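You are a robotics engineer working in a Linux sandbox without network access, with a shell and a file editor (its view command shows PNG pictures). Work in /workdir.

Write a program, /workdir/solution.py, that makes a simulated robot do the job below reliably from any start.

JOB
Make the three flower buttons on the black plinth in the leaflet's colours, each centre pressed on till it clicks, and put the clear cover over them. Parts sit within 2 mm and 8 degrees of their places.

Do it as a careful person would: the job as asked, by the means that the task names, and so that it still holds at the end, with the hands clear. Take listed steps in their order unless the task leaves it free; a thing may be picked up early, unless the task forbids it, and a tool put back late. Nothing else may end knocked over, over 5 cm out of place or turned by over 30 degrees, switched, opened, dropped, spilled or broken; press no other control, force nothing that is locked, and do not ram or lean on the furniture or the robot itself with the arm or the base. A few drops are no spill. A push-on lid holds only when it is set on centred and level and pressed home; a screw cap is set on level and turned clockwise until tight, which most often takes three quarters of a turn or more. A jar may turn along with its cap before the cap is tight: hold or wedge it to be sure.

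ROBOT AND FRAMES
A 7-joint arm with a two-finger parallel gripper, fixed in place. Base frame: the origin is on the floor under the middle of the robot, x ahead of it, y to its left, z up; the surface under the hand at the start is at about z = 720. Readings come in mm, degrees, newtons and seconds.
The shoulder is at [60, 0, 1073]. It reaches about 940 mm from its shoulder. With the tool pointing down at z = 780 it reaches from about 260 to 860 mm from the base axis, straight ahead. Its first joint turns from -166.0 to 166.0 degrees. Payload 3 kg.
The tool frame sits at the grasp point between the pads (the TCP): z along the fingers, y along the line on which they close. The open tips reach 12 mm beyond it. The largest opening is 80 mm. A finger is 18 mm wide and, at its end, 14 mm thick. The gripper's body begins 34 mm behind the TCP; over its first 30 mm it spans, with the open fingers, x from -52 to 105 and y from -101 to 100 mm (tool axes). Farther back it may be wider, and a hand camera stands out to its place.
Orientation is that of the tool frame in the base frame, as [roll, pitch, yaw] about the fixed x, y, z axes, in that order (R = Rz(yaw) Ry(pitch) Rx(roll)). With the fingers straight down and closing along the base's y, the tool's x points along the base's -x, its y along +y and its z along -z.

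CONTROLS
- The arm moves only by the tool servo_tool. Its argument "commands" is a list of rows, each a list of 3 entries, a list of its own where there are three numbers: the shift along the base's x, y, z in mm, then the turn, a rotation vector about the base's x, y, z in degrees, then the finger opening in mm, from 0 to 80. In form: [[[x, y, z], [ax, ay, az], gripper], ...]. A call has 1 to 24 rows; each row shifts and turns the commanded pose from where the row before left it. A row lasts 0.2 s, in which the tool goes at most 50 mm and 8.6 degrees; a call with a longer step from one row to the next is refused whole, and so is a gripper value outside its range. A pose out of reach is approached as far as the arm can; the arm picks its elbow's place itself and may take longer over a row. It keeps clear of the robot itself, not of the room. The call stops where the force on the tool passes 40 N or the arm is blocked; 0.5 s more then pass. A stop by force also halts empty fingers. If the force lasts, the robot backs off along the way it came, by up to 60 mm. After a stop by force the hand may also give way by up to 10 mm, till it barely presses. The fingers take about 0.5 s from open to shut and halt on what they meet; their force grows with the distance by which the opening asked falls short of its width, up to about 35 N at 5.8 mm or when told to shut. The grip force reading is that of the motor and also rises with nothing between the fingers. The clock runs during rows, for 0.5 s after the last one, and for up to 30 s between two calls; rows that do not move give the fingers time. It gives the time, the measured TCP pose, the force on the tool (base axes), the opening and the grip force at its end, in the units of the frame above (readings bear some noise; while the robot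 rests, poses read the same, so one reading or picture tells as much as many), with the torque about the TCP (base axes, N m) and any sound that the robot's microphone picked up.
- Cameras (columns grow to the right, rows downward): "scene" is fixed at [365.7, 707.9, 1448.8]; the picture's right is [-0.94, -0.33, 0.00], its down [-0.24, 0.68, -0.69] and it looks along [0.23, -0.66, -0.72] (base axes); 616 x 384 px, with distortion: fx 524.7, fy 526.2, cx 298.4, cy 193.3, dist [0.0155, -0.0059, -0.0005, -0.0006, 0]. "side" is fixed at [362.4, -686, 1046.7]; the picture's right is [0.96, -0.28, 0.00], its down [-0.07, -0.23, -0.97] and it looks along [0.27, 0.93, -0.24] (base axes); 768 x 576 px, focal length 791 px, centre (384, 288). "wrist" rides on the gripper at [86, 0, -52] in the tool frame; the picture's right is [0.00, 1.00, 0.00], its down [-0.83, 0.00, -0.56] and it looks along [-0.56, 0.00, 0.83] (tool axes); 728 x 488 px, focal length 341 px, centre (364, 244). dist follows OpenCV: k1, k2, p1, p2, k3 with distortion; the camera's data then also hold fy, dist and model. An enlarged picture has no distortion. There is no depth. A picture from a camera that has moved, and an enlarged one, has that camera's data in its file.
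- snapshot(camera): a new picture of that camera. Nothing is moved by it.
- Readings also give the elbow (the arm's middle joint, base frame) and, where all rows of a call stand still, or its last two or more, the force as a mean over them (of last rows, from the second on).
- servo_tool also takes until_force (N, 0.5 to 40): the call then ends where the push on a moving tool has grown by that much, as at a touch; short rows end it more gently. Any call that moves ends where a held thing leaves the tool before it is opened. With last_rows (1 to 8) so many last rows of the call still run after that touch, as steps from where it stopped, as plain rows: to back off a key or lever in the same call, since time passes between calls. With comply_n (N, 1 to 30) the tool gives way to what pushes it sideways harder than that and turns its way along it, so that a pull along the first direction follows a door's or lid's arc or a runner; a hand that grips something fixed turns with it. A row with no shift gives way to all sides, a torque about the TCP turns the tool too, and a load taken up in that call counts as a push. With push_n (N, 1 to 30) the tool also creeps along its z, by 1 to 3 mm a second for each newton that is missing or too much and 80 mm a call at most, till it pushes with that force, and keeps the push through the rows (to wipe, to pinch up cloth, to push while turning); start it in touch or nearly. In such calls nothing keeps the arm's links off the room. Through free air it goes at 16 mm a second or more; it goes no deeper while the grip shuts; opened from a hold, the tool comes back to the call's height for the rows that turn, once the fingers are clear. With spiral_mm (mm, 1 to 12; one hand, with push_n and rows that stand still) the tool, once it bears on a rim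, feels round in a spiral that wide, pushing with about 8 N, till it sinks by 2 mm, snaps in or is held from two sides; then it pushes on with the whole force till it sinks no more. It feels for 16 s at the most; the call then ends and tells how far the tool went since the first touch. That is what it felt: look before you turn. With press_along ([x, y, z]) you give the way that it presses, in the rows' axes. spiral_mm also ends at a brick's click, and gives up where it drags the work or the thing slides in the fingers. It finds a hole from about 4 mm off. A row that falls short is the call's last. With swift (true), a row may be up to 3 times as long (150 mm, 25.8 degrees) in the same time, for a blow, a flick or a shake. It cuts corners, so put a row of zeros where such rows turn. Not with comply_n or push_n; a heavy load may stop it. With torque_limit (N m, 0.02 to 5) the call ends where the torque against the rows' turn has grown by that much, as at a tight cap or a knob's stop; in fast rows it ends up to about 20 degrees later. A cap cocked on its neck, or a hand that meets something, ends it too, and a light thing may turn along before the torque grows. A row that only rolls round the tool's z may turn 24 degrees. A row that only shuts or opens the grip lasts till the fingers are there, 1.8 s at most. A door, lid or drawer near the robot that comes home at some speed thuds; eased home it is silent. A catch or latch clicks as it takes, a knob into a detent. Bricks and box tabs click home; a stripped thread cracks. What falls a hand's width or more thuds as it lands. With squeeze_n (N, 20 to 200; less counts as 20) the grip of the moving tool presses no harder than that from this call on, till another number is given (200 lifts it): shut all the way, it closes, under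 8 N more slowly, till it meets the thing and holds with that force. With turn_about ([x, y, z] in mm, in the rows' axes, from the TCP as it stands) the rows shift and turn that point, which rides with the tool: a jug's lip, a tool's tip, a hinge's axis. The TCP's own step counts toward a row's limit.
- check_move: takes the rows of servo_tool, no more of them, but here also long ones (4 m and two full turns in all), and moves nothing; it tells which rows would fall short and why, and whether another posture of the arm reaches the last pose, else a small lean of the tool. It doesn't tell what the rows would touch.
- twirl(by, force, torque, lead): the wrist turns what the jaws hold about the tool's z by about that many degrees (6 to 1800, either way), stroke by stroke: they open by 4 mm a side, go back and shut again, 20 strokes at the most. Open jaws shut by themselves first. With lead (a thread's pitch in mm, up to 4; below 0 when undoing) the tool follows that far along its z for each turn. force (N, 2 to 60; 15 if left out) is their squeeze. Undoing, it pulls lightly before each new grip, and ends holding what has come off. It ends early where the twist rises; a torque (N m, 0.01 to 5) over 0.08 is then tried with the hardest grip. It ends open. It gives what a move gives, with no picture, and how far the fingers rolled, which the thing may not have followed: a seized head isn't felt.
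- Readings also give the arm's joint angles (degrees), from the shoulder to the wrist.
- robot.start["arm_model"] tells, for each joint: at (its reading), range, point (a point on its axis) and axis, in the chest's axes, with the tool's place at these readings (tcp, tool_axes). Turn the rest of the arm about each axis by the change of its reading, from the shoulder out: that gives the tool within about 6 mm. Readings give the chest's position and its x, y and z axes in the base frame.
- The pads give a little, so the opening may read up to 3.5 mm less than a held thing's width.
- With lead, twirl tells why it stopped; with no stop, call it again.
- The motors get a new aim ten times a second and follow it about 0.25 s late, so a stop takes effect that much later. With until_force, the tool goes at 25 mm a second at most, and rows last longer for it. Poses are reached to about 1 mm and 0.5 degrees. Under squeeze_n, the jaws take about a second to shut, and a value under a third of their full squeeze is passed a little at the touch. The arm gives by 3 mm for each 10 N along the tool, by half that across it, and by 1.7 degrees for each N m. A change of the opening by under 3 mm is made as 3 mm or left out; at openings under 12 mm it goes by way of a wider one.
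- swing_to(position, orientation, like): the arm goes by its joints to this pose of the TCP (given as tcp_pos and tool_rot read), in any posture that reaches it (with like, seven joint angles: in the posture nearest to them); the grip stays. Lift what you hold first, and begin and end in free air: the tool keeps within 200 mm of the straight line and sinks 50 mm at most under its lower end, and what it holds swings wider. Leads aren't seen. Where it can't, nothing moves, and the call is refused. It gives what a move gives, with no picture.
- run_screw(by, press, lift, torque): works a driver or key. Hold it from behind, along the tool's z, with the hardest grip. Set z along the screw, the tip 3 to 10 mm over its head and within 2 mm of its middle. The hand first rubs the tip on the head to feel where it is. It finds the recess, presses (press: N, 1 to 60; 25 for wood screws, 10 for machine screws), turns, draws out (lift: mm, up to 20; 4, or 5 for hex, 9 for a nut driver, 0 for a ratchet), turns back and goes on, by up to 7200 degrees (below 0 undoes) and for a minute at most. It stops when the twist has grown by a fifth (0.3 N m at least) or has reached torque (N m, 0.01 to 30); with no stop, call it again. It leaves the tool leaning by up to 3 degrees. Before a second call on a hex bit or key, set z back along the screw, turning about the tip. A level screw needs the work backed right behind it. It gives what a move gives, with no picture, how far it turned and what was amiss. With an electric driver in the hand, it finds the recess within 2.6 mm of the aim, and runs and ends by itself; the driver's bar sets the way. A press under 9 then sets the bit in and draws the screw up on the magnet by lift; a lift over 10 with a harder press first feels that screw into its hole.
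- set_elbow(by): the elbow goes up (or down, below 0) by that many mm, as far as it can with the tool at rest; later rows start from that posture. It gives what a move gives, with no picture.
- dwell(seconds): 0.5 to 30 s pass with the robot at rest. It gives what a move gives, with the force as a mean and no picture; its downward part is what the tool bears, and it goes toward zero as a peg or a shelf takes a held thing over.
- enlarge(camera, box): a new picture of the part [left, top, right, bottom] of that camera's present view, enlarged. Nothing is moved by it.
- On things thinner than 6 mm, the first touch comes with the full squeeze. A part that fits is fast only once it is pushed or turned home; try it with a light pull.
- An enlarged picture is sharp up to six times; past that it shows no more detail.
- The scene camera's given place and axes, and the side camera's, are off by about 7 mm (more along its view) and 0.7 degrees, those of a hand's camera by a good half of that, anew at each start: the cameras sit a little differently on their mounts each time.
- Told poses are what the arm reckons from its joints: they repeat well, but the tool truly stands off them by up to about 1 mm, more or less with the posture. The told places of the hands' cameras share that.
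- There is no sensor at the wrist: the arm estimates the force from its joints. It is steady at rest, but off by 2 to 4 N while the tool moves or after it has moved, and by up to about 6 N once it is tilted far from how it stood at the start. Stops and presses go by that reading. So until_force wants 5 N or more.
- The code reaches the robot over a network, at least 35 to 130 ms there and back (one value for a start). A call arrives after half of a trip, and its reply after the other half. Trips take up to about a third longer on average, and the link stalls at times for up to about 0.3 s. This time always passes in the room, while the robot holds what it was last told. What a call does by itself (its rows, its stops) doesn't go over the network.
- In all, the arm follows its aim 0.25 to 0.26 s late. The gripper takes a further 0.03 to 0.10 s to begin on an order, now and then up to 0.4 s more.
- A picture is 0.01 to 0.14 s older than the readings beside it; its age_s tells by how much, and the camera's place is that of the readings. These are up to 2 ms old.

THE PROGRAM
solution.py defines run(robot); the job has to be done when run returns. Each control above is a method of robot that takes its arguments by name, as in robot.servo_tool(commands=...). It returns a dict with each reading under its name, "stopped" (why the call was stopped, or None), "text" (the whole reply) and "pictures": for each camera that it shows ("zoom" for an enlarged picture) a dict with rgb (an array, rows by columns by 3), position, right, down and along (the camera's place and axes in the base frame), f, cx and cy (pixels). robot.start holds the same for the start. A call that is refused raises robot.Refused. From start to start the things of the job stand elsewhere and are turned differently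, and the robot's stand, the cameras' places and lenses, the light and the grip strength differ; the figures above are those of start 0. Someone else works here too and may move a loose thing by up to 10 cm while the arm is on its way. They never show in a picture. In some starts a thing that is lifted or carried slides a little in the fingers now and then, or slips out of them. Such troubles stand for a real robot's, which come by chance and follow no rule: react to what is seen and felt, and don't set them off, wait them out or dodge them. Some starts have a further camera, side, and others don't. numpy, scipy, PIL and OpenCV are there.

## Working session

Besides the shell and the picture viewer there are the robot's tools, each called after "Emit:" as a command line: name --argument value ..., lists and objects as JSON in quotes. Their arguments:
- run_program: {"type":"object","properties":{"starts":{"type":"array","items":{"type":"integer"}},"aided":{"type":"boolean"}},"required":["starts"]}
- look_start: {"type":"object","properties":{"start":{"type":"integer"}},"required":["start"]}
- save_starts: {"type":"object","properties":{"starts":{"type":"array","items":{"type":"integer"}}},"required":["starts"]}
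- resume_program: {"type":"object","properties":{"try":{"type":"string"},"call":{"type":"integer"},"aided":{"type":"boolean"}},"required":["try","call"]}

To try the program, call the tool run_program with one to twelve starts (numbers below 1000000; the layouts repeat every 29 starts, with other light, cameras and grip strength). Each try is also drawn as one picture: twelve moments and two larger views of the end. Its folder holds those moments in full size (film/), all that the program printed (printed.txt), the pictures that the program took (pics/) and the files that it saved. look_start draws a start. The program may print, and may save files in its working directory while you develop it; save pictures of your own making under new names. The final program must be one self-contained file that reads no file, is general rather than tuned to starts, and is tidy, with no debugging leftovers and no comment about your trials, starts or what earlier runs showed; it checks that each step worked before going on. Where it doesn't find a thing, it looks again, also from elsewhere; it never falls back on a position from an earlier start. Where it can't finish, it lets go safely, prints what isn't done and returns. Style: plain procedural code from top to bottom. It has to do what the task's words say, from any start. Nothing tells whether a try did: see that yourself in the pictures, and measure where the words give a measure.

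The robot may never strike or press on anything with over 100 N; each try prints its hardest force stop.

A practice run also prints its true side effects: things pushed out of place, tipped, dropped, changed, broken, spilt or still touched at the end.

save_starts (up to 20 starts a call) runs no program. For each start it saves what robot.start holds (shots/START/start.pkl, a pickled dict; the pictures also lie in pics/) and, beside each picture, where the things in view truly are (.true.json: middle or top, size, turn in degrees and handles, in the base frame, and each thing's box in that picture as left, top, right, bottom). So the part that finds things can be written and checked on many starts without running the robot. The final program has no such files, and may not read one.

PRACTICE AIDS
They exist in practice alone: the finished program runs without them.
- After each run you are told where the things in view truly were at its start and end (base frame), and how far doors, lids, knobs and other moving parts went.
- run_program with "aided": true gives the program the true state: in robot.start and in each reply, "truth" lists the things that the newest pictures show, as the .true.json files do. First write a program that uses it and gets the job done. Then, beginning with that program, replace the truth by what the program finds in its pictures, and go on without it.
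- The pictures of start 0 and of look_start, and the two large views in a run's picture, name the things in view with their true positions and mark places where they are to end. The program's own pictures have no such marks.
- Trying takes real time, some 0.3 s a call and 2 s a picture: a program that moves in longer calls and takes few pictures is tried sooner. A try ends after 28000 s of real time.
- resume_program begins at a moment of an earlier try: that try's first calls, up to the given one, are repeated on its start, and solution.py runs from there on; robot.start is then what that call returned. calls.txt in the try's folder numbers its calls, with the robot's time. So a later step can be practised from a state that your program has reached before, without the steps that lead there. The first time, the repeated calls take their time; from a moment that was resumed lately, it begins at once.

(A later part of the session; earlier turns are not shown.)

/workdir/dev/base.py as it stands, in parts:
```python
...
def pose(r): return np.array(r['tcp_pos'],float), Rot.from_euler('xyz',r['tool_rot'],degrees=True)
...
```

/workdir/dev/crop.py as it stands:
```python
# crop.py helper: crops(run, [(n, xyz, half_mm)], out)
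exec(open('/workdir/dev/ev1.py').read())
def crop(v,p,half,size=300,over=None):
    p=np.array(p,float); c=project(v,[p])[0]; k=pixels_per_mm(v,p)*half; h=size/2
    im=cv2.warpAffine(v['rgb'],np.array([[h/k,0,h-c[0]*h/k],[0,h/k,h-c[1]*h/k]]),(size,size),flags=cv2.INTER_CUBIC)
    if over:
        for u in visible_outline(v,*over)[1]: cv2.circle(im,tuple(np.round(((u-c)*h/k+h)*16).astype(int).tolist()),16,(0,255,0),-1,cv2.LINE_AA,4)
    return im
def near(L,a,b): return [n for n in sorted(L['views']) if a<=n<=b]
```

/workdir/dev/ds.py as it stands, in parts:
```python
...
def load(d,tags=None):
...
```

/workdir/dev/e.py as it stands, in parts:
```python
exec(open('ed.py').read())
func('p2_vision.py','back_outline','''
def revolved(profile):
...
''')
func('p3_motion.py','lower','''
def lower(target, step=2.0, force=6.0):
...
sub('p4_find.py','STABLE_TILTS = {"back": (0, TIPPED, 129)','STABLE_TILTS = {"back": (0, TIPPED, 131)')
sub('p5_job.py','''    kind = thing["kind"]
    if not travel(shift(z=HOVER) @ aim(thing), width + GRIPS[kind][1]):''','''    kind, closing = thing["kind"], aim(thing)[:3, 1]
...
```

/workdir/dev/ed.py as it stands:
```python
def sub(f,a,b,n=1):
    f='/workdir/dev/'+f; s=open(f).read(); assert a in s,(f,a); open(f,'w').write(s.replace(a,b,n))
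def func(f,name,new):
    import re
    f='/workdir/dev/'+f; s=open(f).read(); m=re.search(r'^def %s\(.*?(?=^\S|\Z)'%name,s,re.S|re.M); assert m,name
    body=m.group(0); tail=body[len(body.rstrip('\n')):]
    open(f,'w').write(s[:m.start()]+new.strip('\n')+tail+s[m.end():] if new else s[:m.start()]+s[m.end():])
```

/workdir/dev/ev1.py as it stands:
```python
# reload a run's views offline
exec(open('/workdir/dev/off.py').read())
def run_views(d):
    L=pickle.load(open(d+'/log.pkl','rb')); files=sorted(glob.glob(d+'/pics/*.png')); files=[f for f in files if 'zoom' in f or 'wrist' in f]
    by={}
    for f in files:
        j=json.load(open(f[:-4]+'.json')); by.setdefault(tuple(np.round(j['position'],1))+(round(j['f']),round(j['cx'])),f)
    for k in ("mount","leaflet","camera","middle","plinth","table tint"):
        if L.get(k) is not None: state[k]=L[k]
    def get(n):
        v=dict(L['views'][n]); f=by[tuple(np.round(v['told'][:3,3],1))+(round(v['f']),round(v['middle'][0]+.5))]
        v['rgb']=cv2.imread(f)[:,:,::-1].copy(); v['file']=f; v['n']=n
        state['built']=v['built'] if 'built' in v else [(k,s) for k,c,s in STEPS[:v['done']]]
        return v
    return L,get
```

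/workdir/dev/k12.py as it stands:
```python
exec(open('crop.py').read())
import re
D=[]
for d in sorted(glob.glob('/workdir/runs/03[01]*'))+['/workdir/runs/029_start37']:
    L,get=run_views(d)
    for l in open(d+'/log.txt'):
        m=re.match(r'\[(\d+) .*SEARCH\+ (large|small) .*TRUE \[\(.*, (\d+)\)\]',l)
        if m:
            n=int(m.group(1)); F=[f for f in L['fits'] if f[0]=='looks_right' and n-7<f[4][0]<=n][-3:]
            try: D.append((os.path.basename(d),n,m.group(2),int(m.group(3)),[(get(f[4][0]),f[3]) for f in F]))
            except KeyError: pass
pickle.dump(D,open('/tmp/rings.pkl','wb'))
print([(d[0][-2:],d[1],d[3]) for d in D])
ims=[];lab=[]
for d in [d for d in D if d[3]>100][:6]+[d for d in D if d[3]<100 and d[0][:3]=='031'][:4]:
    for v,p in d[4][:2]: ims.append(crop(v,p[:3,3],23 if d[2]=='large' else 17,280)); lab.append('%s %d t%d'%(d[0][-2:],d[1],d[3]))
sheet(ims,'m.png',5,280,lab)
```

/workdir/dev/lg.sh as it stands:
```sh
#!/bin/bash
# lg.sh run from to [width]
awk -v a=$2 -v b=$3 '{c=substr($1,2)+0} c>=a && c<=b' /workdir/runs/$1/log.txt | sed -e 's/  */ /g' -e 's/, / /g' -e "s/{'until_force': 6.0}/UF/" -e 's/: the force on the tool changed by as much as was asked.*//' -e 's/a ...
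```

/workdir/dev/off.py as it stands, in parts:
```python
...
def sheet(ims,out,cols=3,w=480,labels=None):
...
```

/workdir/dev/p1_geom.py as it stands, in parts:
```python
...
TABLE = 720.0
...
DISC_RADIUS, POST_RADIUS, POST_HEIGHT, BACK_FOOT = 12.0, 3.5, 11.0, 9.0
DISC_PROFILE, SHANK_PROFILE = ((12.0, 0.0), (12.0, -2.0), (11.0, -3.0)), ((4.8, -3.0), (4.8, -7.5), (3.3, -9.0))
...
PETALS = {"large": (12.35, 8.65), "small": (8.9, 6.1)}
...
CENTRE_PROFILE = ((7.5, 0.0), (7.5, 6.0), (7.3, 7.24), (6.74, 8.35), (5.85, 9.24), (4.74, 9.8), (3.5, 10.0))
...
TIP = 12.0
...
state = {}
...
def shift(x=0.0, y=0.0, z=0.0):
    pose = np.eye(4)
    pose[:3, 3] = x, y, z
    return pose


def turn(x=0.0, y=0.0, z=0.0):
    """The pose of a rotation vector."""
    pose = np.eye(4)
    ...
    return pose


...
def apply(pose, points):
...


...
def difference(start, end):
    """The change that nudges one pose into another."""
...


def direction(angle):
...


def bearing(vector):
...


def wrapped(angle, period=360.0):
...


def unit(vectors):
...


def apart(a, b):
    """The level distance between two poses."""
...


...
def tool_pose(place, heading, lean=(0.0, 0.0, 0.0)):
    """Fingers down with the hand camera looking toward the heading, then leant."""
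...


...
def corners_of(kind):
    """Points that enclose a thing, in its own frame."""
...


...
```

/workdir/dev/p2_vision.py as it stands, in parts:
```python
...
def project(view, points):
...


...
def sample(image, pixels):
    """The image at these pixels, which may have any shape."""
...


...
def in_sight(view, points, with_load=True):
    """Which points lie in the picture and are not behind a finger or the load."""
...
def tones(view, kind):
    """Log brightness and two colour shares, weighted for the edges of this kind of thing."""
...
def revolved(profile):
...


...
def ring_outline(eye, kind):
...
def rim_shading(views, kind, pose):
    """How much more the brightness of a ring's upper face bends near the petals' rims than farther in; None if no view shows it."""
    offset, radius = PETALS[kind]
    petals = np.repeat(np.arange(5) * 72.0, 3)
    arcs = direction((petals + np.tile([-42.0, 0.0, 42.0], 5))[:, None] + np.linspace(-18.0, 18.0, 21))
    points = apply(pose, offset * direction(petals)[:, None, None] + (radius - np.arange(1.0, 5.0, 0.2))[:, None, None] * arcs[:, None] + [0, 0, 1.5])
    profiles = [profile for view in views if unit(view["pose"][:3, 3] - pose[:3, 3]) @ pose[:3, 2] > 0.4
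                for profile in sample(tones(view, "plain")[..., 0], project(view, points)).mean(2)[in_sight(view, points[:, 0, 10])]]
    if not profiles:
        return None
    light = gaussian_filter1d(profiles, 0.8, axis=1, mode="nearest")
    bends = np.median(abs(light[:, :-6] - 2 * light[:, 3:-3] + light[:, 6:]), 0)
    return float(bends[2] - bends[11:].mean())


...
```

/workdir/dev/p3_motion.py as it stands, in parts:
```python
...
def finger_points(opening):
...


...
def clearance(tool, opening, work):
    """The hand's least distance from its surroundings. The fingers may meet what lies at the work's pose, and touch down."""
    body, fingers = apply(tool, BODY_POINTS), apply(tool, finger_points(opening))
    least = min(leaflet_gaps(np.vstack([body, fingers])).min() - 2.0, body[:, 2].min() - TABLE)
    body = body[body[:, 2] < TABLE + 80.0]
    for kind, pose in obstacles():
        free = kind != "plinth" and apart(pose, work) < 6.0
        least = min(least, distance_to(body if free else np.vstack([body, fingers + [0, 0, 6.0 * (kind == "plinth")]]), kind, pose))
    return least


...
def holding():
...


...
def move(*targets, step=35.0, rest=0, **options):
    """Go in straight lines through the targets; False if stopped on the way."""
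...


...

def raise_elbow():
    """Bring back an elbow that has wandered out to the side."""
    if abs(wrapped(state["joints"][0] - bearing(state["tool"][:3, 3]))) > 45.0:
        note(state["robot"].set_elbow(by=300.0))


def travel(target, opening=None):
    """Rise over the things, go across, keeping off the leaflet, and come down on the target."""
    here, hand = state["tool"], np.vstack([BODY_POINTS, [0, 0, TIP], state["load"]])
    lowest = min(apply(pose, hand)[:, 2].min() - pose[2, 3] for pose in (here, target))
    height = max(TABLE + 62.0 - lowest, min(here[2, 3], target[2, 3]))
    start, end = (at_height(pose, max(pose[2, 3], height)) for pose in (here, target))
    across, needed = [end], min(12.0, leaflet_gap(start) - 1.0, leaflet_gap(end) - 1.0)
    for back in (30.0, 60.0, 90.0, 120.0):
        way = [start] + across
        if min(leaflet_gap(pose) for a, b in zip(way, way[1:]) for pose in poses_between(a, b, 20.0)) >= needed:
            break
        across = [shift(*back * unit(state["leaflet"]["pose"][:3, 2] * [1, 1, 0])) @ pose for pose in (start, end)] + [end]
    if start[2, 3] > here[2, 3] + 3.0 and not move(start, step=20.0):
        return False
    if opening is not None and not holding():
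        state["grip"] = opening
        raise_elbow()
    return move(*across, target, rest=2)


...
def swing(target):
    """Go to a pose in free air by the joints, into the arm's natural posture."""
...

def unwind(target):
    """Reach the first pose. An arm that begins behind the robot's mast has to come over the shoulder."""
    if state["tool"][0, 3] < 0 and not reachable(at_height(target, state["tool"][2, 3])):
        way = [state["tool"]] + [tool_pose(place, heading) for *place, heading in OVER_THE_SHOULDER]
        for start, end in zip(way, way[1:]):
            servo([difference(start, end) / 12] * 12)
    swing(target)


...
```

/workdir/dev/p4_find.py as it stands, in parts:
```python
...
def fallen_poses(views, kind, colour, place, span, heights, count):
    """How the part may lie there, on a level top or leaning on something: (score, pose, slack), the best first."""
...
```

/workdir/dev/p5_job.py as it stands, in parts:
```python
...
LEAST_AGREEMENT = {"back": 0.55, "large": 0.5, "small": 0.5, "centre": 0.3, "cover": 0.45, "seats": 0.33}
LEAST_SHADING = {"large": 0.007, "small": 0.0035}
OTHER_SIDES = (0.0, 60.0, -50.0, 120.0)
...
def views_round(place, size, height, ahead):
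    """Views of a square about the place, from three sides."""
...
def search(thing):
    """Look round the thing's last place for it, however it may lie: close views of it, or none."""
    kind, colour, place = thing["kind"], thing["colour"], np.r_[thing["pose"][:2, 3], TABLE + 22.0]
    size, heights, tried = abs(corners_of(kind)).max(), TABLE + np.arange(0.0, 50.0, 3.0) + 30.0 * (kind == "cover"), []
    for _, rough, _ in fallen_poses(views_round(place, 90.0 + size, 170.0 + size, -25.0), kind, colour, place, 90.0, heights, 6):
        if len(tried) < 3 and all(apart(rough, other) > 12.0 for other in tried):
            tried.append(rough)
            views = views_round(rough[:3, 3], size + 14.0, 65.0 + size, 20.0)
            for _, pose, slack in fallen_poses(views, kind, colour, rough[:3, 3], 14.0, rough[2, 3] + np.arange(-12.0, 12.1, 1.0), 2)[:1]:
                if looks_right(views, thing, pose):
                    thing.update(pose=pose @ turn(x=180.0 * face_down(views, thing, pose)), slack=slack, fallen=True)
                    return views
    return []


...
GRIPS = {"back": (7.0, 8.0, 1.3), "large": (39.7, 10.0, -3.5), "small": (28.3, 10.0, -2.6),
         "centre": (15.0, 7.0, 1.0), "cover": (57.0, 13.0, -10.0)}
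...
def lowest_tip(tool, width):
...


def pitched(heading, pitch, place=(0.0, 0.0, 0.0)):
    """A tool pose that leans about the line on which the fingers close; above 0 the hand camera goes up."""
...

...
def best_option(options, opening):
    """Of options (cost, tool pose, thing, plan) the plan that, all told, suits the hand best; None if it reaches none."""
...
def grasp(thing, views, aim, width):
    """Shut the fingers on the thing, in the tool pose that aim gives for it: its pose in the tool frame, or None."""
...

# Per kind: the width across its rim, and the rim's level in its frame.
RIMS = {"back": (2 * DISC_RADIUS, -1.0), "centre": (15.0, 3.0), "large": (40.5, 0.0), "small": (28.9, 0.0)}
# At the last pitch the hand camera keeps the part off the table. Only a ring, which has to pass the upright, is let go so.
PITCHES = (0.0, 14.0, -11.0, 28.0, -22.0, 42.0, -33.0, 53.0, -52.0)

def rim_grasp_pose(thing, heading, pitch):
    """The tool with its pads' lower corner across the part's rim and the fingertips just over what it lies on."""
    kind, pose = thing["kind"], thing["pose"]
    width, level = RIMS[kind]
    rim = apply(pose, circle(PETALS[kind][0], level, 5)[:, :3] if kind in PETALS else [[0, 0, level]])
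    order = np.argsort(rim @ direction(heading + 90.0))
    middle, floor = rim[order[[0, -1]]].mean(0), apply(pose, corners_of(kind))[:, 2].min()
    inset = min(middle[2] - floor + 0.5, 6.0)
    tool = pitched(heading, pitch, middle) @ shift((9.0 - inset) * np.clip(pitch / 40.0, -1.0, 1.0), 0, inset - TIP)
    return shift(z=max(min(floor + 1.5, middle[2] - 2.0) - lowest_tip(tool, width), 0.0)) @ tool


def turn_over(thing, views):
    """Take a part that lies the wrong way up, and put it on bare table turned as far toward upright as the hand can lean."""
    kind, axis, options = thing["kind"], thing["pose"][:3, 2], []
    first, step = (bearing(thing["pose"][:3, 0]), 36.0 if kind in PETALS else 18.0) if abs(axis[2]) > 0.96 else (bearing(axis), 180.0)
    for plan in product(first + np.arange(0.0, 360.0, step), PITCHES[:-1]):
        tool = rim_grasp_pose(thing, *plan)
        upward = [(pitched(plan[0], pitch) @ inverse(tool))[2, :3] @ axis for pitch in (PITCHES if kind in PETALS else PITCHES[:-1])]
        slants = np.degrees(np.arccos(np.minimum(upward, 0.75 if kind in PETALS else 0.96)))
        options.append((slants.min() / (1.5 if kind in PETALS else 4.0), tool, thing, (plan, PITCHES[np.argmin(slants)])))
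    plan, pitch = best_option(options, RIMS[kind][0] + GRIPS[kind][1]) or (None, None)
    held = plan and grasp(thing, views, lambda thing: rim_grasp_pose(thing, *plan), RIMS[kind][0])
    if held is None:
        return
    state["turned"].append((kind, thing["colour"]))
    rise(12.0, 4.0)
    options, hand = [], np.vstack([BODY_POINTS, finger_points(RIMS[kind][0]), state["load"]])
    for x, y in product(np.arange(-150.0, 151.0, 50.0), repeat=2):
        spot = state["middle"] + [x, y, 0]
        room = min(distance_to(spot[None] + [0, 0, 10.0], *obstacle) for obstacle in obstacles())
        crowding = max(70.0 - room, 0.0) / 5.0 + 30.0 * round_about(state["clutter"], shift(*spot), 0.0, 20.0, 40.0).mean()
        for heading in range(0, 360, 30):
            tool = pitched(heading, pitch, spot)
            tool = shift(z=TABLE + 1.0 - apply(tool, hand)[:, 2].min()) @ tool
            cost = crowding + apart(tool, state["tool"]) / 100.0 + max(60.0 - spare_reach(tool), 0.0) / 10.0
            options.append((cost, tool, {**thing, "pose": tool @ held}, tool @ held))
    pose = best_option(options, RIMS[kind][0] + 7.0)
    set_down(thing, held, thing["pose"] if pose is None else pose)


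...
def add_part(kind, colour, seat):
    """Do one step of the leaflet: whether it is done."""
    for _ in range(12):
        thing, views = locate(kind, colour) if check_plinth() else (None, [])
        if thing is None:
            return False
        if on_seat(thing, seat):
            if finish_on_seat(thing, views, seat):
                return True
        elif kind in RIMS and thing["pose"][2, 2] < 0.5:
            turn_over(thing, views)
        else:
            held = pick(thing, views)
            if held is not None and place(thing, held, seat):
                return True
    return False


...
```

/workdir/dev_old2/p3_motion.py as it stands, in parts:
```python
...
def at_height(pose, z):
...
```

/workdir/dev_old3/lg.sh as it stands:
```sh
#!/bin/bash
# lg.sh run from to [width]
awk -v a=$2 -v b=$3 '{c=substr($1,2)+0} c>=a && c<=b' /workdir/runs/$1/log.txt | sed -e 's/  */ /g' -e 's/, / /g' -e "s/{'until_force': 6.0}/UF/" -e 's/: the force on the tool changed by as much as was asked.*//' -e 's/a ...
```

```bash
cd /workdir/dev; python3 sm.py 032; for s in 44 47; do grep -E "NOTE|shading|set_elbow" ../runs/032_start$s/log.txt | sed -e 's/  */ /g' | cut -c1-170 | head -32; echo; done
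```

```text
032_start44 L15 done 2 cpu 356 t1432 snaps0 BAD back(27,58,-23 y0 t131) large orange(-191,12,-9 y10 t0) small white(-135,99,-12 y5 t0) +8 | 23:pick-back 26:INSP-back 40:surv 70:HOOK 72:LOST 74:LEAVE 74:place-back 87:SEARCH+ 92:TURN 106:SEARCH+ 129:INSP-back 141:surv 143:INSP-back 170:SEARCH- 186:surv 201:pick-back 204:INSP-back 216:surv 218:INSP-back 245:SEARCH- 261:surv 263:INSP-back 290:SEARCH- 303:surv
032_start45 L16 done 13 cpu 107 t681 snaps3 OK13 y4 | 174:HOOK 176:LOST 178:LEAVE 178:place-small 191:SEARCH+ 227:HOOK 229:LOST 231:LEAVE 231:place-small 244:SEARCH+ 335:HOOK 337:LOST 339:LEAVE 339:place-centre 352:SEARCH+ 396:HOOK 398:LOST 400:LEAVE 400:place-cover 413:SEARCH+
032_start47 L18 done 6 cpu 308 t762 snaps0 BAD small white(-67,-258,-33 y31 t180) small yellow(-33,-85,-12 y28 t0) small red(-162,-82,-12 y27 t0) +4 | 28:HOOK 30:LOST 32:LEAVE 32:place-back 45:SEARCH+ 178:HOOK 180:LOST 182:LEAVE 182:place-small 195:SEARCH+ 205:pick-small 219:SEARCH+ 238:LEAVE 238:TURN 240:REACH 242:REACH 244:REACH 247:REACH 249:REACH 251:REACH 254:REACH 256:REACH 258:REACH 261:REACH
032_start50 L21 done 13 cpu 93 t683 snaps3 OK13 y1 | 25:HOOK 27:LOST 29:LEAVE 29:place-back 42:SEARCH+ 81:HOOK 83:LOST 85:LEAVE 85:place-back 98:SEARCH+ 146:HOOK 148:LOST 150:LEAVE 150:place-large 163:SEARCH+ 206:ins-large 314:HOOK 316:LOST 318:LEAVE 318:place-centre 338:SEARCH+ 432:draw 436:pick-cover
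[26 56s] NOTE INSP-back
[70 126s] NOTE HOOK 1 7
[72 129s] NOTE LOST ('back', None, 1) [741.72 -1.01 791.19]
[74 132s] NOTE LEAVE back [741.72 -1.01 791.19] yaw 0.0 tilt 0.0 TRUE [([712.0, 47.0, 751.0], -154.0, 0)]
[87 165s] NOTE SEARCH+ back [764.69 -38.03 730.2 ] yaw -63.8 tilt 130.7 TRUE [([766.0, -38.0, 728.0], 102.0, 131)]
[92 176s] NOTE TURN back [764.76 -38.03 730.38] yaw -64.2 tilt 130.8
[106 210s] NOTE SEARCH+ back [ 855.53 -101.64 730.11] yaw -4.2 tilt 0.1 TRUE [([856.0, -102.0, 730.0], 114.0, 0)]
[129 243s] NOTE INSP-back
[143 278s] NOTE INSP-back
[170 346s] NOTE SEARCH- back [629. 207. 729.] yaw 0.0 tilt 0.0 TRUE [([712.0, 47.0, 751.0], -154.0, 0)]
[178 363s] set_elbow [433.0, 250.5, 959.6] [-17.2, -11.2, 51.6, 144.8, 13.1, 42.9, 14.0] None
[204 406s] NOTE INSP-back
[218 440s] NOTE INSP-back
[245 510s] NOTE SEARCH- back [ 760. -346. 729.] yaw 0.0 tilt 0.0 TRUE [([766.0, -38.0, 728.0], 102.0, 131)]
[248 519s] set_elbow [449.5, -218.7, 960.6] [-73.8, -10.6, 44.9, 145.3, 11.0, 42.8, -31.7] None
[251 523s] set_elbow [429.3, -21.9, 959.5] [-23.8, -22.3, 22.0, 158.8, 12.0, 42.6, 0.8] None
[263 553s] NOTE INSP-back
[290 622s] NOTE SEARCH- back [ 779. -283. 729.] yaw 0.0 tilt 0.0 TRUE [([766.0, -38.0, 728.0], 102.0, 131)]
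[295 634s] set_elbow [470.3, 17.5, 990.3] [-18.5, -18.2, 21.2, 150.0, 8.8, 47.5, -6.3] None
[305 661s] NOTE INSP-back
[332 730s] NOTE SEARCH- back [632. 183. 729.] yaw 0.0 tilt 0.0 TRUE [([712.0, 47.0, 751.0], -154.0, 0)]
[340 746s] set_elbow [432.4, 250.3, 960.4] [-17.1, -11.4, 51.5, 144.7, 13.1, 43.3, 14.4] None
[355 789s] set_elbow [646.9, -81.0, 923.9] [-21.8, 18.6, 14.3, 117.6, -6.1, 44.3, -138.3] None
[376 840s] NOTE SEARCH- back [628.7 -63.4 720. ] yaw 0.0 tilt 0.0 TRUE [([709.0, -8.0, 751.0], 115.0, 0)]
[404 917s] NOTE SEARCH- back [628.7 116.6 720. ] yaw 0.0 tilt 0.0 TRUE [([712.0, 47.0, 751.0], -154.0, 0)]
[418 958s] NOTE SEARCH+ back [764.73 -37.98 730.46] yaw -63.7 tilt 130.7 TRUE [([766.0, -38.0, 728.0], 102.0, 131)]
[423 969s] NOTE TURN back [764.72 -37.96 730.38] yaw -63.5 tilt 130.6
[437 1005s] NOTE SEARCH+ back [764.62 -37.79 730.35] yaw -63.4 tilt 130.8 TRUE [([766.0, -38.0, 728.0], 102.0, 131)]
[442 1015s] NOTE TURN back [764.7 -37.76 730.22] yaw -63.6 tilt 130.7
[456 1050s] NOTE SEARCH+ back [764.72 -37.86 730.32] yaw -63.2 tilt 130.8 TRUE [([766.0, -38.0, 728.0], 102.0, 131)]
[460 1060s] NOTE TURN back [764.76 -37.8 730.2 ] yaw -63.4 tilt 130.7
[474 1095s] NOTE SEARCH+ back [764.75 -37.99 730.24] yaw -64.2 tilt 130.7 TRUE [([766.0, -38.0, 728.0], 102.0, 131)]

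[28 61s] NOTE HOOK 2 6
[30 64s] NOTE LOST ('back', None, 0) [678.23 70.8 776.95]
[32 68s] NOTE LEAVE back [678.23 70.8 776.95] yaw 0.0 tilt 0.0 TRUE [([717.0, 68.0, 750.0], -31.0, 38)]
[45 100s] NOTE SEARCH+ back [715.78 67.88 750.41] yaw -10.1 tilt 37.9 TRUE [([717.0, 68.0, 750.0], -31.0, 38)]
[178 275s] NOTE HOOK 4 8
[180 279s] NOTE LOST ('small', 'white', 0) [678.89 70.49 782.91]
[182 282s] NOTE LEAVE small [678.89 70.49 782.91] yaw 0.0 tilt 0.0 TRUE [([723.0, 81.0, 741.0], -64.0, 0)]
[195 323s] shading 0.004054546356201172
[195 323s] NOTE SEARCH+ small [722.25 81.69 742.36] yaw 7.5 tilt 0.1 TRUE [([723.0, 81.0, 741.0], -64.0, 0)]
[219 384s] shading 0.0018291473388671875
[219 384s] NOTE SEARCH+ small [722.15 81.78 742.33] yaw 7.8 tilt 179.9 TRUE [([723.0, 81.0, 741.0], -64.0, 0)]
[238 416s] NOTE LEAVE small [746.38 328.36 770.23] yaw 8.4 tilt 85.9 TRUE [([732.0, 332.0, 721.0], 44.0, 180)]
[238 416s] NOTE TURN small [746.38 328.36 770.23] yaw 8.4 tilt 85.9
[266 455s] NOTE SEARCH- small [746.38 328.36 770.23] yaw 8.4 tilt 85.9 TRUE [([732.0, 332.0, 721.0], 44.0, 180)]
[290 493s] NOTE INSP-small
[304 515s] NOTE INSP-small
[316 534s] shading 0.002204736229032278
[316 534s] NOTE SEARCH+ small [730.94 332.08 721.64] yaw 44.4 tilt 179.6 TRUE [([732.0, 332.0, 721.0], 44.0, 180)]
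[336 548s] NOTE TURN small [730.65 331.67 721.68] yaw 44.4 tilt 179.6
[348 567s] shading 0.0041677155531942844
[348 567s] NOTE SEARCH+ small [731.11 332.11 721.66] yaw 44.5 tilt 0.4 TRUE [([732.0, 332.0, 721.0], 44.0, 180)]
[365 597s] shading 0.0017240842571482062
[365 597s] NOTE SEARCH+ small [731.03 332.03 721.74] yaw 44.5 tilt 179.6 TRUE [([732.0, 332.0, 721.0], 44.0, 180)]
[380 609s] NOTE TURN small [730.9 331.94 721.8 ] yaw 44.5 tilt 179.5
[392 624s] shading 0.0015872319927439094
[392 624s] NOTE SEARCH+ small [731.11 332.15 721.78] yaw 44.5 tilt 179.6 TRUE [([732.0, 332.0, 721.0], 44.0, 180)]
[406 638s] NOTE TURN small [731.07 332.06 721.89] yaw 44.4 tilt 179.5
[418 654s] shading 0.004581769462674856
[418 654s] NOTE SEARCH+ small [727.69 329.43 724.18] yaw 44.5 tilt 0.2 TRUE [([732.0, 332.0, 721.0], 44.0, 180)]
[435 683s] shading 0.0029648146592080593
[435 683s] NOTE SEARCH+ small [731.06 332.09 721.92] yaw 44.5 tilt 0.5 TRUE [([732.0, 332.0, 721.0], 44.0, 180)]
[452 713s] shading 0.0024048485793173313
```

```bash
cd /workdir/dev; ./lg.sh 032_start44 87 92 200 | cut -c1-200; ./lg.sh 032_start44 20 24; echo; ./lg.sh 032_start47 195 206 200; ./lg.sh 032_start47 232 240 230; cat > k14.py <<'E'
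exec(open('crop.py').read())
ims=[];lab=[]
for d,ns in (('032_start44',(87,)),('032_start47',(195,219,316))):
    L,get=run_views('/workdir/runs/'+d)
    for n in ns:
        F=[f for f in L['fits'] if f[0]=='looks_right' and n-7<f[4][0]<=n][-3:]
        for f in F:
            ims.append(crop(get(f[4][0]),f[3][:3,3],24,300)); lab.append('%s %d'%(d[-2:],f[4][0]))
sheet(ims,'m.png',6,260,lab)
E
python3 k14.py
```

```text
[87 165s] looks_right back 0.78 [764.44 -37.95 730.2 ] yaw -63.8 tilt 130.8 | tool [21.43 0.77 76.7 ] yaw -178.8 tilt 49.3 pic 83
[87 165s] looks_right back 0.77 [764.83 -38.11 730.19] yaw -63.6 tilt 130.3 | tool [20.69 -0.27 76.87] yaw -79.2 tilt 49.7 pic 85
[87 165s] looks_right back 0.85 [764.67 -37.98 730.21] yaw -63.8 tilt 130.8 | tool [20.89 -0.14 76.75] yaw 20.7 tilt 49.3 pic 87
[87 165s] NOTE SEARCH+ back [764.69 -38.03 730.2 ] yaw -63.8 tilt 130.7 TRUE [([766.0 -38.0 728.0] 102.0 131)]
[88 172s] s15 g32 [764.9 -37.2 769.2] [180.0 -28.0 -128.2] F [-1.4 0.0 2.0] o 31.8 J [-7 66 17 59 -37 79 -35]
[89 172s] grasp back 0.78 [764.81 -37.7 730.05] yaw -63.6 tilt 130.7 | tool [-17.93 -0.81 34.44] yaw -80.8 tilt 77.3 pic 89
[90 173s] s2 g32 [764.6 -37.5 769.6] [180.0 -28.0 -128.2] F [-1.0 -0.5 2.6] o 31.8 J [-7 66 17 59 -37 79 -35]
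[91 175s] s10 UF g32 [764.1 -38.4 754.7] [179.8 -28.0 -128.6] F [-1.2 -0.6 2.2] o 31.8 J [-7 68 16 58 -36 79 -35] !! stopped in row 5
[92 176s] s1 g32 [764.5 -38.3 768.8] [179.9 -28.0 -128.1] F [-1.3 -2.2 0.5] o 31.8 J [-7 66 16 59 -36 79 -35]
[92 176s] NOTE TURN back [764.76 -38.03 730.38] yaw -64.2 tilt 130.8
[20 51s] s10 g80 [824.8 -196.1 813.7] [-179.7 0.0 166.5] F [0.1 0.8 0.9] o 80.1 J [-17 66 5 51 -6 63 1]
[21 51s] looks_right back 0.98 [ 808.93 -192.94 729.35] yaw -0.6 tilt 0.4 | tool [16.21 0.08 84.31] yaw 167.1 tilt 179.5 pic 21
[21 51s] plan back [ 808.96 -192.95 729.32] yaw -0.6 tilt 0.1 [330. 0. 0.] gap 33.1 reach 22.8 clutter 0.1
[22 54s] s6 g15 [808.8 -192.8 774.3] [179.7 0.2 149.5] F [-0.1 -0.9 2.5] o 15.0 J [-16 65 3 60 -3 55 17]
[23 54s] grasp back 0.01 [ 808.96 -191.9 729.33] yaw -0.6 tilt 0.1 | tool [ 0.52 1.13 44.73] yaw 150.1 tilt 179.7 pic 23
[23 54s] PICK back None None
[24 55s] s1 g15 [808.4 -192.9 793.6] [179.7 0.2 149.5] F [-0.8 0.1 1.9] o 15.0 J [-16 63 3 61 -2 56 17]

[195 323s] looks_right small 0.89 [721.89 81.67 742.35] yaw 7.5 tilt 0.3 | tool [20.05 -0.54 82.71] yaw 119.0 tilt 179.4 pic 191
[195 323s] looks_right small 0.92 [722.33 81.66 742.35] yaw 7.4 tilt 0.4 | tool [19.92 -0.15 80.93] yaw -141.0 tilt 179.5 pic 193
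[195 323s] looks_right small 0.98 [722.21 82.2 742.36] yaw 7.5 tilt 0.1 | tool [20.43 0.82 81.11] yaw -41.2 tilt 179.9 pic 195
[195 323s] shading 0.004054546356201172
[195 323s] NOTE SEARCH+ small [722.25 81.69 742.36] yaw 7.5 tilt 0.1 TRUE [([723.0 81.0 741.0] -64.0 0)]
[195 323s] plan small [722.25 81.69 742.36] yaw 7.5 tilt 0.1 [18. 0. 0.] gap 0.7 reach 128.0 clutter 0.0
[196 334s] s20 g38 [723.4 80.7 784.8] [179.8 0.1 -154.5] F [1.4 0.4 1.7] o 38.0 J [3 44 4 98 -4 38 -16]
[197 334s] grasp small 0.76 [722.37 81.78 742.27] yaw 7.6 tilt 0.1 | tool [ 0.61 0.95 42.6 ] yaw -162.1 tilt 179.7 pic 197
[198 335s] s2 g38 [723.1 81.5 783.1] [-179.8 -0.3 -154.5] F [-1.3 -2.8 1.2] o 38.0 J [4 44 4 98 -5 38 -16]
[199 336s] s2 g38 [722.4 80.5 783.9] [179.8 0.1 -154.5] F [0.2 -2.9 1.5] o 38.0 J [3 44 4 98 -4 38 -16]
[200 337s] s2 g38 [722.8 81.7 783.6] [-179.8 -0.3 -154.5] F [-0.6 -2.8 2.2] o 38.0 J [4 44 4 98 -5 38 -16]
[201 338s] s2 g38 [722.4 80.4 783.7] [179.8 0.1 -154.5] F [0.7 -1.5 1.3] o 38.0 J [3 44 4 98 -4 38 -16]
[202 339s] s2 g38 [723.5 81.1 783.6] [-179.9 -0.3 -154.5] F [-0.9 -0.4 2.4] o 38.0 J [3 44 4 98 -5 38 -16]
[203 340s] s2 g38 [722.4 81.3 783.3] [-179.8 -0.3 -154.5] F [-1.0 -1.4 0.1] o 38.0 J [4 44 4 98 -5 38 -16]
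[204 342s] s10 UF g38 [722.0 81.2 759.0] [179.7 0.0 -154.5] F [-1.4 -1.6 1.9] o 37.8 J [3 47 4 97 -5 36 -16] !! stopped in row 7
[205 343s] s2 g38 [722.3 80.5 783.7] [-179.9 -0.2 -154.9] F [1.9 -3.4 1.3] o 38.0 J [3 44 4 98 -5 38 -15]
[205 343s] PICK small white None
[206 344s] s1 g38 [722.3 81.2 793.3] [180.0 -0.1 -154.9] F [1.0 -0.4 1.5] o 38.0 J [3 43 4 98 -4 39 -15]
[232 399s] check_move None None every row is in reach
[233 402s] s4 g0 [723.3 82.1 828.8] [180.0 -42.2 7.7] F [-0.3 -2.7 1.7] o 27.6 J [27 44 -29 118 -37 -28 -134]
[234 408s] s24 g0 [733.0 310.0 828.4] [-163.1 49.2 -157.4] F [-1.5 -2.7 0.6] o 27.6 J [45 57 -10 90 73 -25 -52]
[235 409s] s6 g0 [734.5 328.9 787.2] [-179.6 51.9 -179.5] F [-0.3 -0.9 0.3] o 27.6 J [49 66 -13 80 80 -24 -41]
[236 413s] s13 UF g0 [732.7 328.4 768.6] [179.7 52.1 179.5] F [-0.6 -2.2 -0.5] o 27.6 J [48 68 -12 79 77 -26 -37]
[237 414s] s3 g36 [732.7 328.4 768.7] [179.7 52.1 179.5] F [-0.5 -2.3 -0.5] o 35.5 J [48 68 -12 79 77 -26 -36]
[238 416s] s4 g36 [732.9 328.8 800.2] [179.6 52.1 179.5] F [-1.1 -2.6 2.7] o 35.5 J [49 64 -13 82 81 -24 -41]
[238 416s] NOTE LEAVE small [746.38 328.36 770.23] yaw 8.4 tilt 85.9 TRUE [([732.0 332.0 721.0] 44.0 180)]
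[238 416s] NOTE TURN small [746.38 328.36 770.23] yaw 8.4 tilt 85.9
[239 417s] s2 g36 [733.2 329.3 828.7] [179.7 52.1 179.5] F [-2.8 -0.1 -0.4] o 35.5 J [49 61 -13 82 87 -24 -48]
[240 418s] s12 g80 [730.9 332.8 849.7] [173.1 40.9 169.6] F [-2.5 -1.6 0.6] o 80.0 J [41 64 -10 54 149 -32 -112] !! out of reach approached as far as the arm can: row 3 (row 3: joint 6 at its end (1 is at the shoulder); short by 9
```

View /workdir/dev/m.png

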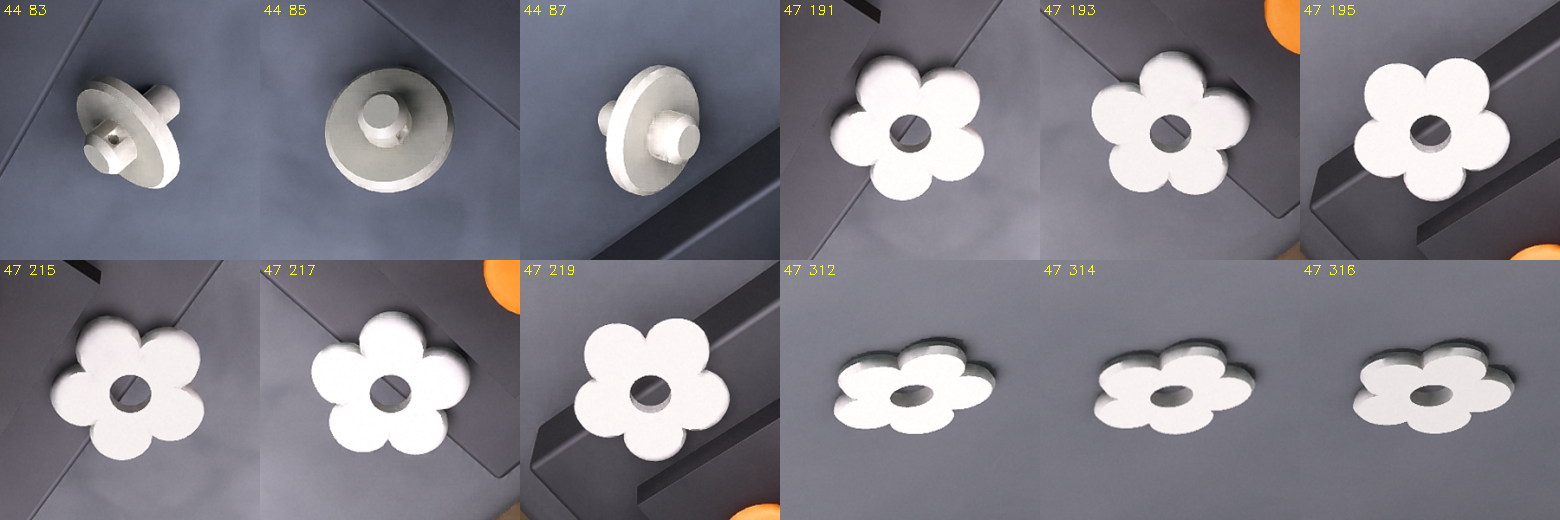

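```bash
cd /workdir/dev; sed -i "s#runs/03\[01\]\*#runs/03[012]*#" k12.py; python3 k12.py >/dev/null; cat > k13.py <<'E'
exec(open('crop.py').read())
D=pickle.load(open('/tmp/rings.pkl','rb'))
def bends(views,kind,pose):
    offset, radius = PETALS[kind]
    petals = np.repeat(np.arange(5) * 72.0, 3)
    arcs = direction((petals + np.tile([-42.0, 0.0, 42.0], 5))[:, None] + np.linspace(-18.0, 18.0, 21))
    points = apply(pose, offset * direction(petals)[:, None, None] + (radius - np.arange(1.0, 5.0, 0.2))[:, None, None] * arcs[:, None] + [0, 0, 1.5])
    profiles = [profile for view in views if unit(view["pose"][:3, 3] - pose[:3, 3]) @ pose[:3, 2] > 0.7
                for profile in sample(tones(view, "plain")[..., 0], project(view, points)).mean(2)[in_sight(view, points[:, 0, 10])]]
    if not profiles: return None
    light = gaussian_filter1d(profiles, 0.8, axis=1, mode="nearest")
    return abs(light[:, :-6] - 2 * light[:, 3:-3] + light[:, 6:])*1000
for d in sorted(D,key=lambda d:(d[3]>90,d[2])):
    p=d[4][0][1]
    if p[2,2]<0: p=p@turn(x=180)
    B=bends([v for v,_ in d[4]],d[2],p)
    if B is None: continue
    o=[]
    for q in (50,75,88):
        b=np.percentile(B,q,axis=0); o+=[b[1]-b[11:].mean(),b[2]-b[11:].mean(),b[3]-b[11:].mean()]
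    print(d[0][1:3],d[0][-2:],d[1],d[2][0],d[3],np.round(o).astype(int))
E
python3 k13.py
```

```text
30 44 162 l 20 [19 22 22 29 36 48 55 63 62]
30 46 127 l 0 [ 21  16  12  54  43  41 149  58  53]
31 48 44 l 0 [27 33 24 54 48 45 80 73 80]
31 48 100 l 0 [ 33  26  14  69  62  40 118  95  72]
31 48 161 l 0 [21 29 26 43 39 40 53 50 37]
31 49 44 l 0 [ 8 12  9 20 22 16 30 27 20]
31 49 101 l 0 [29 23 20 32 35 28 36 35 32]
31 49 162 l 0 [20 21 22 36 44 31 52 48 46]
31 49 183 l 0 [19 22 21 38 34 32 38 46 50]
32 50 163 l 20 [16 18 23 33 29 45 34 48 54]
29 37 644 l 0 [ 40  26  21  63  62  51 131  86  70]
29 37 667 l 0 [34 27 19 58 42 43 89 64 61]
30 45 203 s 26 [35 14  4 47 28  7 76 64 21]
30 46 175 s 0 [ 35  15   3 123  73  37 246 179 107]
30 46 235 s 0 [36 20  9 62 46 30 91 87 78]
31 48 228 s 0 [ 30  16   7  78  48  34 124  90  72]
31 48 253 s 0 [ 33  17  15  72  48  44 121  80  69]
31 48 281 s 0 [30 22  9 43 43 25 78 76 65]
31 48 301 s 0 [ 24  24  14  72  46  51 136 108  84]
31 48 327 s 0 [ 8  4  3 20 16 13 43 36 13]
31 48 350 s 0 [16  9 12 26 21 21 28 40 38]
31 49 210 s 0 [31 21 17 39 34 25 45 36 34]
31 49 270 s 0 [24 13 10 43 35 24 58 46 24]
31 49 329 s 0 [23 17 16 37 28 18 56 44 35]
31 49 353 s 0 [16 14 14 44 29 27 71 42 48]
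32 45 191 s 26 [20 13  8 54 38 15 85 52 17]
32 45 244 s 23 [ 29  13   6  68  53  21 121  63  27]
32 47 195 s 0 [  6   1   1  87  58  32 170  94  48]
32 47 219 s 0 [  5   2   1  64  49  27 158 108  62]
31 48 73 l 180 [ 7  3  2 27 14 11 63 66 47]
31 48 131 l 180 [ 11   3   1  43  15  10 159  89  40]
31 48 200 l 180 [10  3  2 18 26 31 45 49 63]
31 49 75 l 180 [3 2 1 6 1 3 8 3 1]
31 49 135 l 180 [ 9  4  3 15  6  9 16  6 12]
30 44 252 s 180 [ 3  0  0 10  0  0 20  2  0]
31 49 301 s 180 [ 7  2  1 45  5  1 88 28  1]
```

```bash
cd /workdir/dev; python3 - <<'E'
exec(open('ed.py').read())
sub('p2_vision.py','''@ pose[:3, 2] > 0.4
                for profile''','''@ pose[:3, 2] > 0.6
                for profile''')
sub('p2_vision.py','''    bends = np.median(abs(light[:, :-6] - 2 * light[:, 3:-3] + light[:, 6:]), 0)
''','''    # Much of a small white ring may be too bright to show any shading.
    bends = np.percentile(abs(light[:, :-6] - 2 * light[:, 3:-3] + light[:, 6:]), 75 if kind == "small" else 50, axis=0)
''')
sub('p5_job.py','"small": 0.0035}','"small": 0.009}')
func('p3_motion.py','raise_elbow','')
sub('p3_motion.py','''        state["grip"] = opening
        raise_elbow()
    return move(*across, target, rest=2)
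''','''        state["grip"] = opening
    return move(*across, target, rest=2) and np.linalg.norm(difference(state["tool"], target)) < 10.0
''')
sub('p3_motion.py','''    """Rise over the things, go across, keeping off the leaflet, and come down on the target."""
''','''    """Rise over the things, go across, keeping off the leaflet, and come down on the target: whether it got there."""
    if not holding():
        straighten()
''')
sub('p3_motion.py','''def unwind(target):''','''def straighten():
    """Leaning grips can leave the arm wound up or the wrist bent backward: draw back into free air and undo that."""
    tool, joints = state["tool"], state["joints"]
    side = bearing(tool[:3, 3])
    if abs(wrapped(joints[0] - side)) > 75.0 or joints[5] < 5.0:
        home = tool_pose(500.0 * direction(side) + [0, 0, TABLE + 280.0], side)
        move(at_height(tool, max(tool[2, 3], TABLE + 150.0)), shift(*home[:3, 3] - tool[:3, 3]) @ tool)
        swing(home)


def unwind(target):''')
sub('p3_motion.py','[0, 0, 6.0 * (kind == "plinth")]','[0, 0, 4.0 * (kind == "plinth")]')
sub('p5_job.py','''    for _, rough, _ in fallen_poses(views_round(place, 90.0 + size, 170.0 + size, -25.0), kind, colour, place, 90.0, heights, 6):
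        if len(tried) < 3 and all(apart(rough, other) > 12.0 for other in tried):
''','''    known = [other["pose"] for other in state["things"] if other["kind"] == kind and other is not thing and not other["fallen"]]
    for _, rough, _ in fallen_poses(views_round(place, 90.0 + size, 170.0 + size, -25.0), kind, colour, place, 90.0, heights, 6):
        if len(tried) < 3 and all(apart(rough, other) > 12.0 for other in tried + known * (kind not in PETALS)):
''')
sub('p5_job.py','''# Per kind: the width across its rim, and the rim's level in its frame.
RIMS = {"back": (2 * DISC_RADIUS, -1.0), "centre": (15.0, 3.0), "large": (40.5, 0.0), "small": (28.9, 0.0)}
''','')
func('p5_job.py','rim_grasp_pose','''
def span_of(thing, heading):
    """The part's width for fingers with this heading, and the middle between the two places where they meet it."""
    kind = thing["kind"]
    profile = CENTRE_PROFILE if kind == "centre" else DISC_PROFILE + SHANK_PROFILE + ((POST_RADIUS, POST_HEIGHT - 1.0),)
    points = apply(thing["pose"], ring_outline(np.array([0, 0, 1000.0]), kind)[:, :3] if kind in PETALS else revolved(profile))
    across = points @ direction(heading + 90.0)
    return np.ptp(across), (points[across < across.min() + 0.2].mean(0) + points[across > across.max() - 0.2].mean(0)) / 2


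def rim_grasp_pose(thing, heading, pitch):
    """The tool with its pads' lower corner across the part's rim and the fingertips just over what it lies on."""
    (width, middle), floor = span_of(thing, heading), apply(thing["pose"], corners_of(thing["kind"]))[:, 2].min()
    inset = min(middle[2] - floor + 0.5, 6.0)
    tool = pitched(heading, pitch, middle) @ shift((9.0 - inset) * np.clip(pitch / 40.0, -1.0, 1.0), 0, inset - TIP)
    return shift(z=max(min(floor + 1.5, middle[2] - 2.0) - lowest_tip(tool, width), 0.0)) @ tool
''')
sub('p5_job.py','''    first, step = (bearing(thing["pose"][:3, 0]), 36.0 if kind in PETALS else 18.0) if abs(axis[2]) > 0.96 else (bearing(axis), 180.0)
    for plan in product(first + np.arange(0.0, 360.0, step), PITCHES[:-1]):''','''    first = bearing(thing["pose"][:3, 0] if abs(axis[2]) > 0.96 else axis)
    for plan in product(first + np.arange(0.0, 360.0, 36.0 if kind in PETALS else 18.0), PITCHES[:-1]):''')
sub('p5_job.py','''    plan, pitch = best_option(options, RIMS[kind][0] + GRIPS[kind][1]) or (None, None)
    held = plan and grasp(thing, views, lambda thing: rim_grasp_pose(thing, *plan), RIMS[kind][0])
''','''    plan, pitch = best_option(options, span_of(thing, first)[0] + GRIPS[kind][1]) or (None, None)
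    held = plan and grasp(thing, views, lambda thing: rim_grasp_pose(thing, *plan), span_of(thing, plan[0])[0])
''')
sub('p5_job.py','finger_points(RIMS[kind][0])','finger_points(state["width"])')
sub('p5_job.py','best_option(options, RIMS[kind][0] + 7.0)','best_option(options, state["width"] + 7.0)')
sub('p5_job.py','elif kind in RIMS and','elif kind != "cover" and')
E
grep -n RIMS p*.py debug.py; ./build.sh debug x.py; sed -n 66,90p ../runs/032_start44/calls.txt | head -0; grep -n "" ../runs/032_start44/calls.txt | sed -n '70,80p' | tr '\n' ';'; grep -n "" ../runs/032_start47/calls.txt | sed -n '180,190p' | tr '\n' ';'
```

```text
1836 ../solution.py
70:70 126.3 s servo_tool;71:71 127.6 s servo_tool;72:72 129.3 s servo_tool;73:73 130.7 s servo_tool;74:74 132.1 s servo_tool;75:75 132.1 s snapshot;76:76 132.1 s snapshot;77:77 135.1 s servo_tool;78:78 135.2 s enlarge;79:79 139.1 s servo_tool;80:80 139.2 s enlarge;180:180 273.2 s servo_tool;181:181 274.4 s servo_tool;182:182 275.4 s servo_tool;183:183 277.4 s servo_tool;184:184 279.2 s servo_tool;185:185 280.6 s servo_tool;186:186 282.0 s servo_tool;187:187 282.1 s snapshot;188:188 282.3 s snapshot;189:189 284.7 s servo_tool;190:190 284.8 s enlarge;
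```

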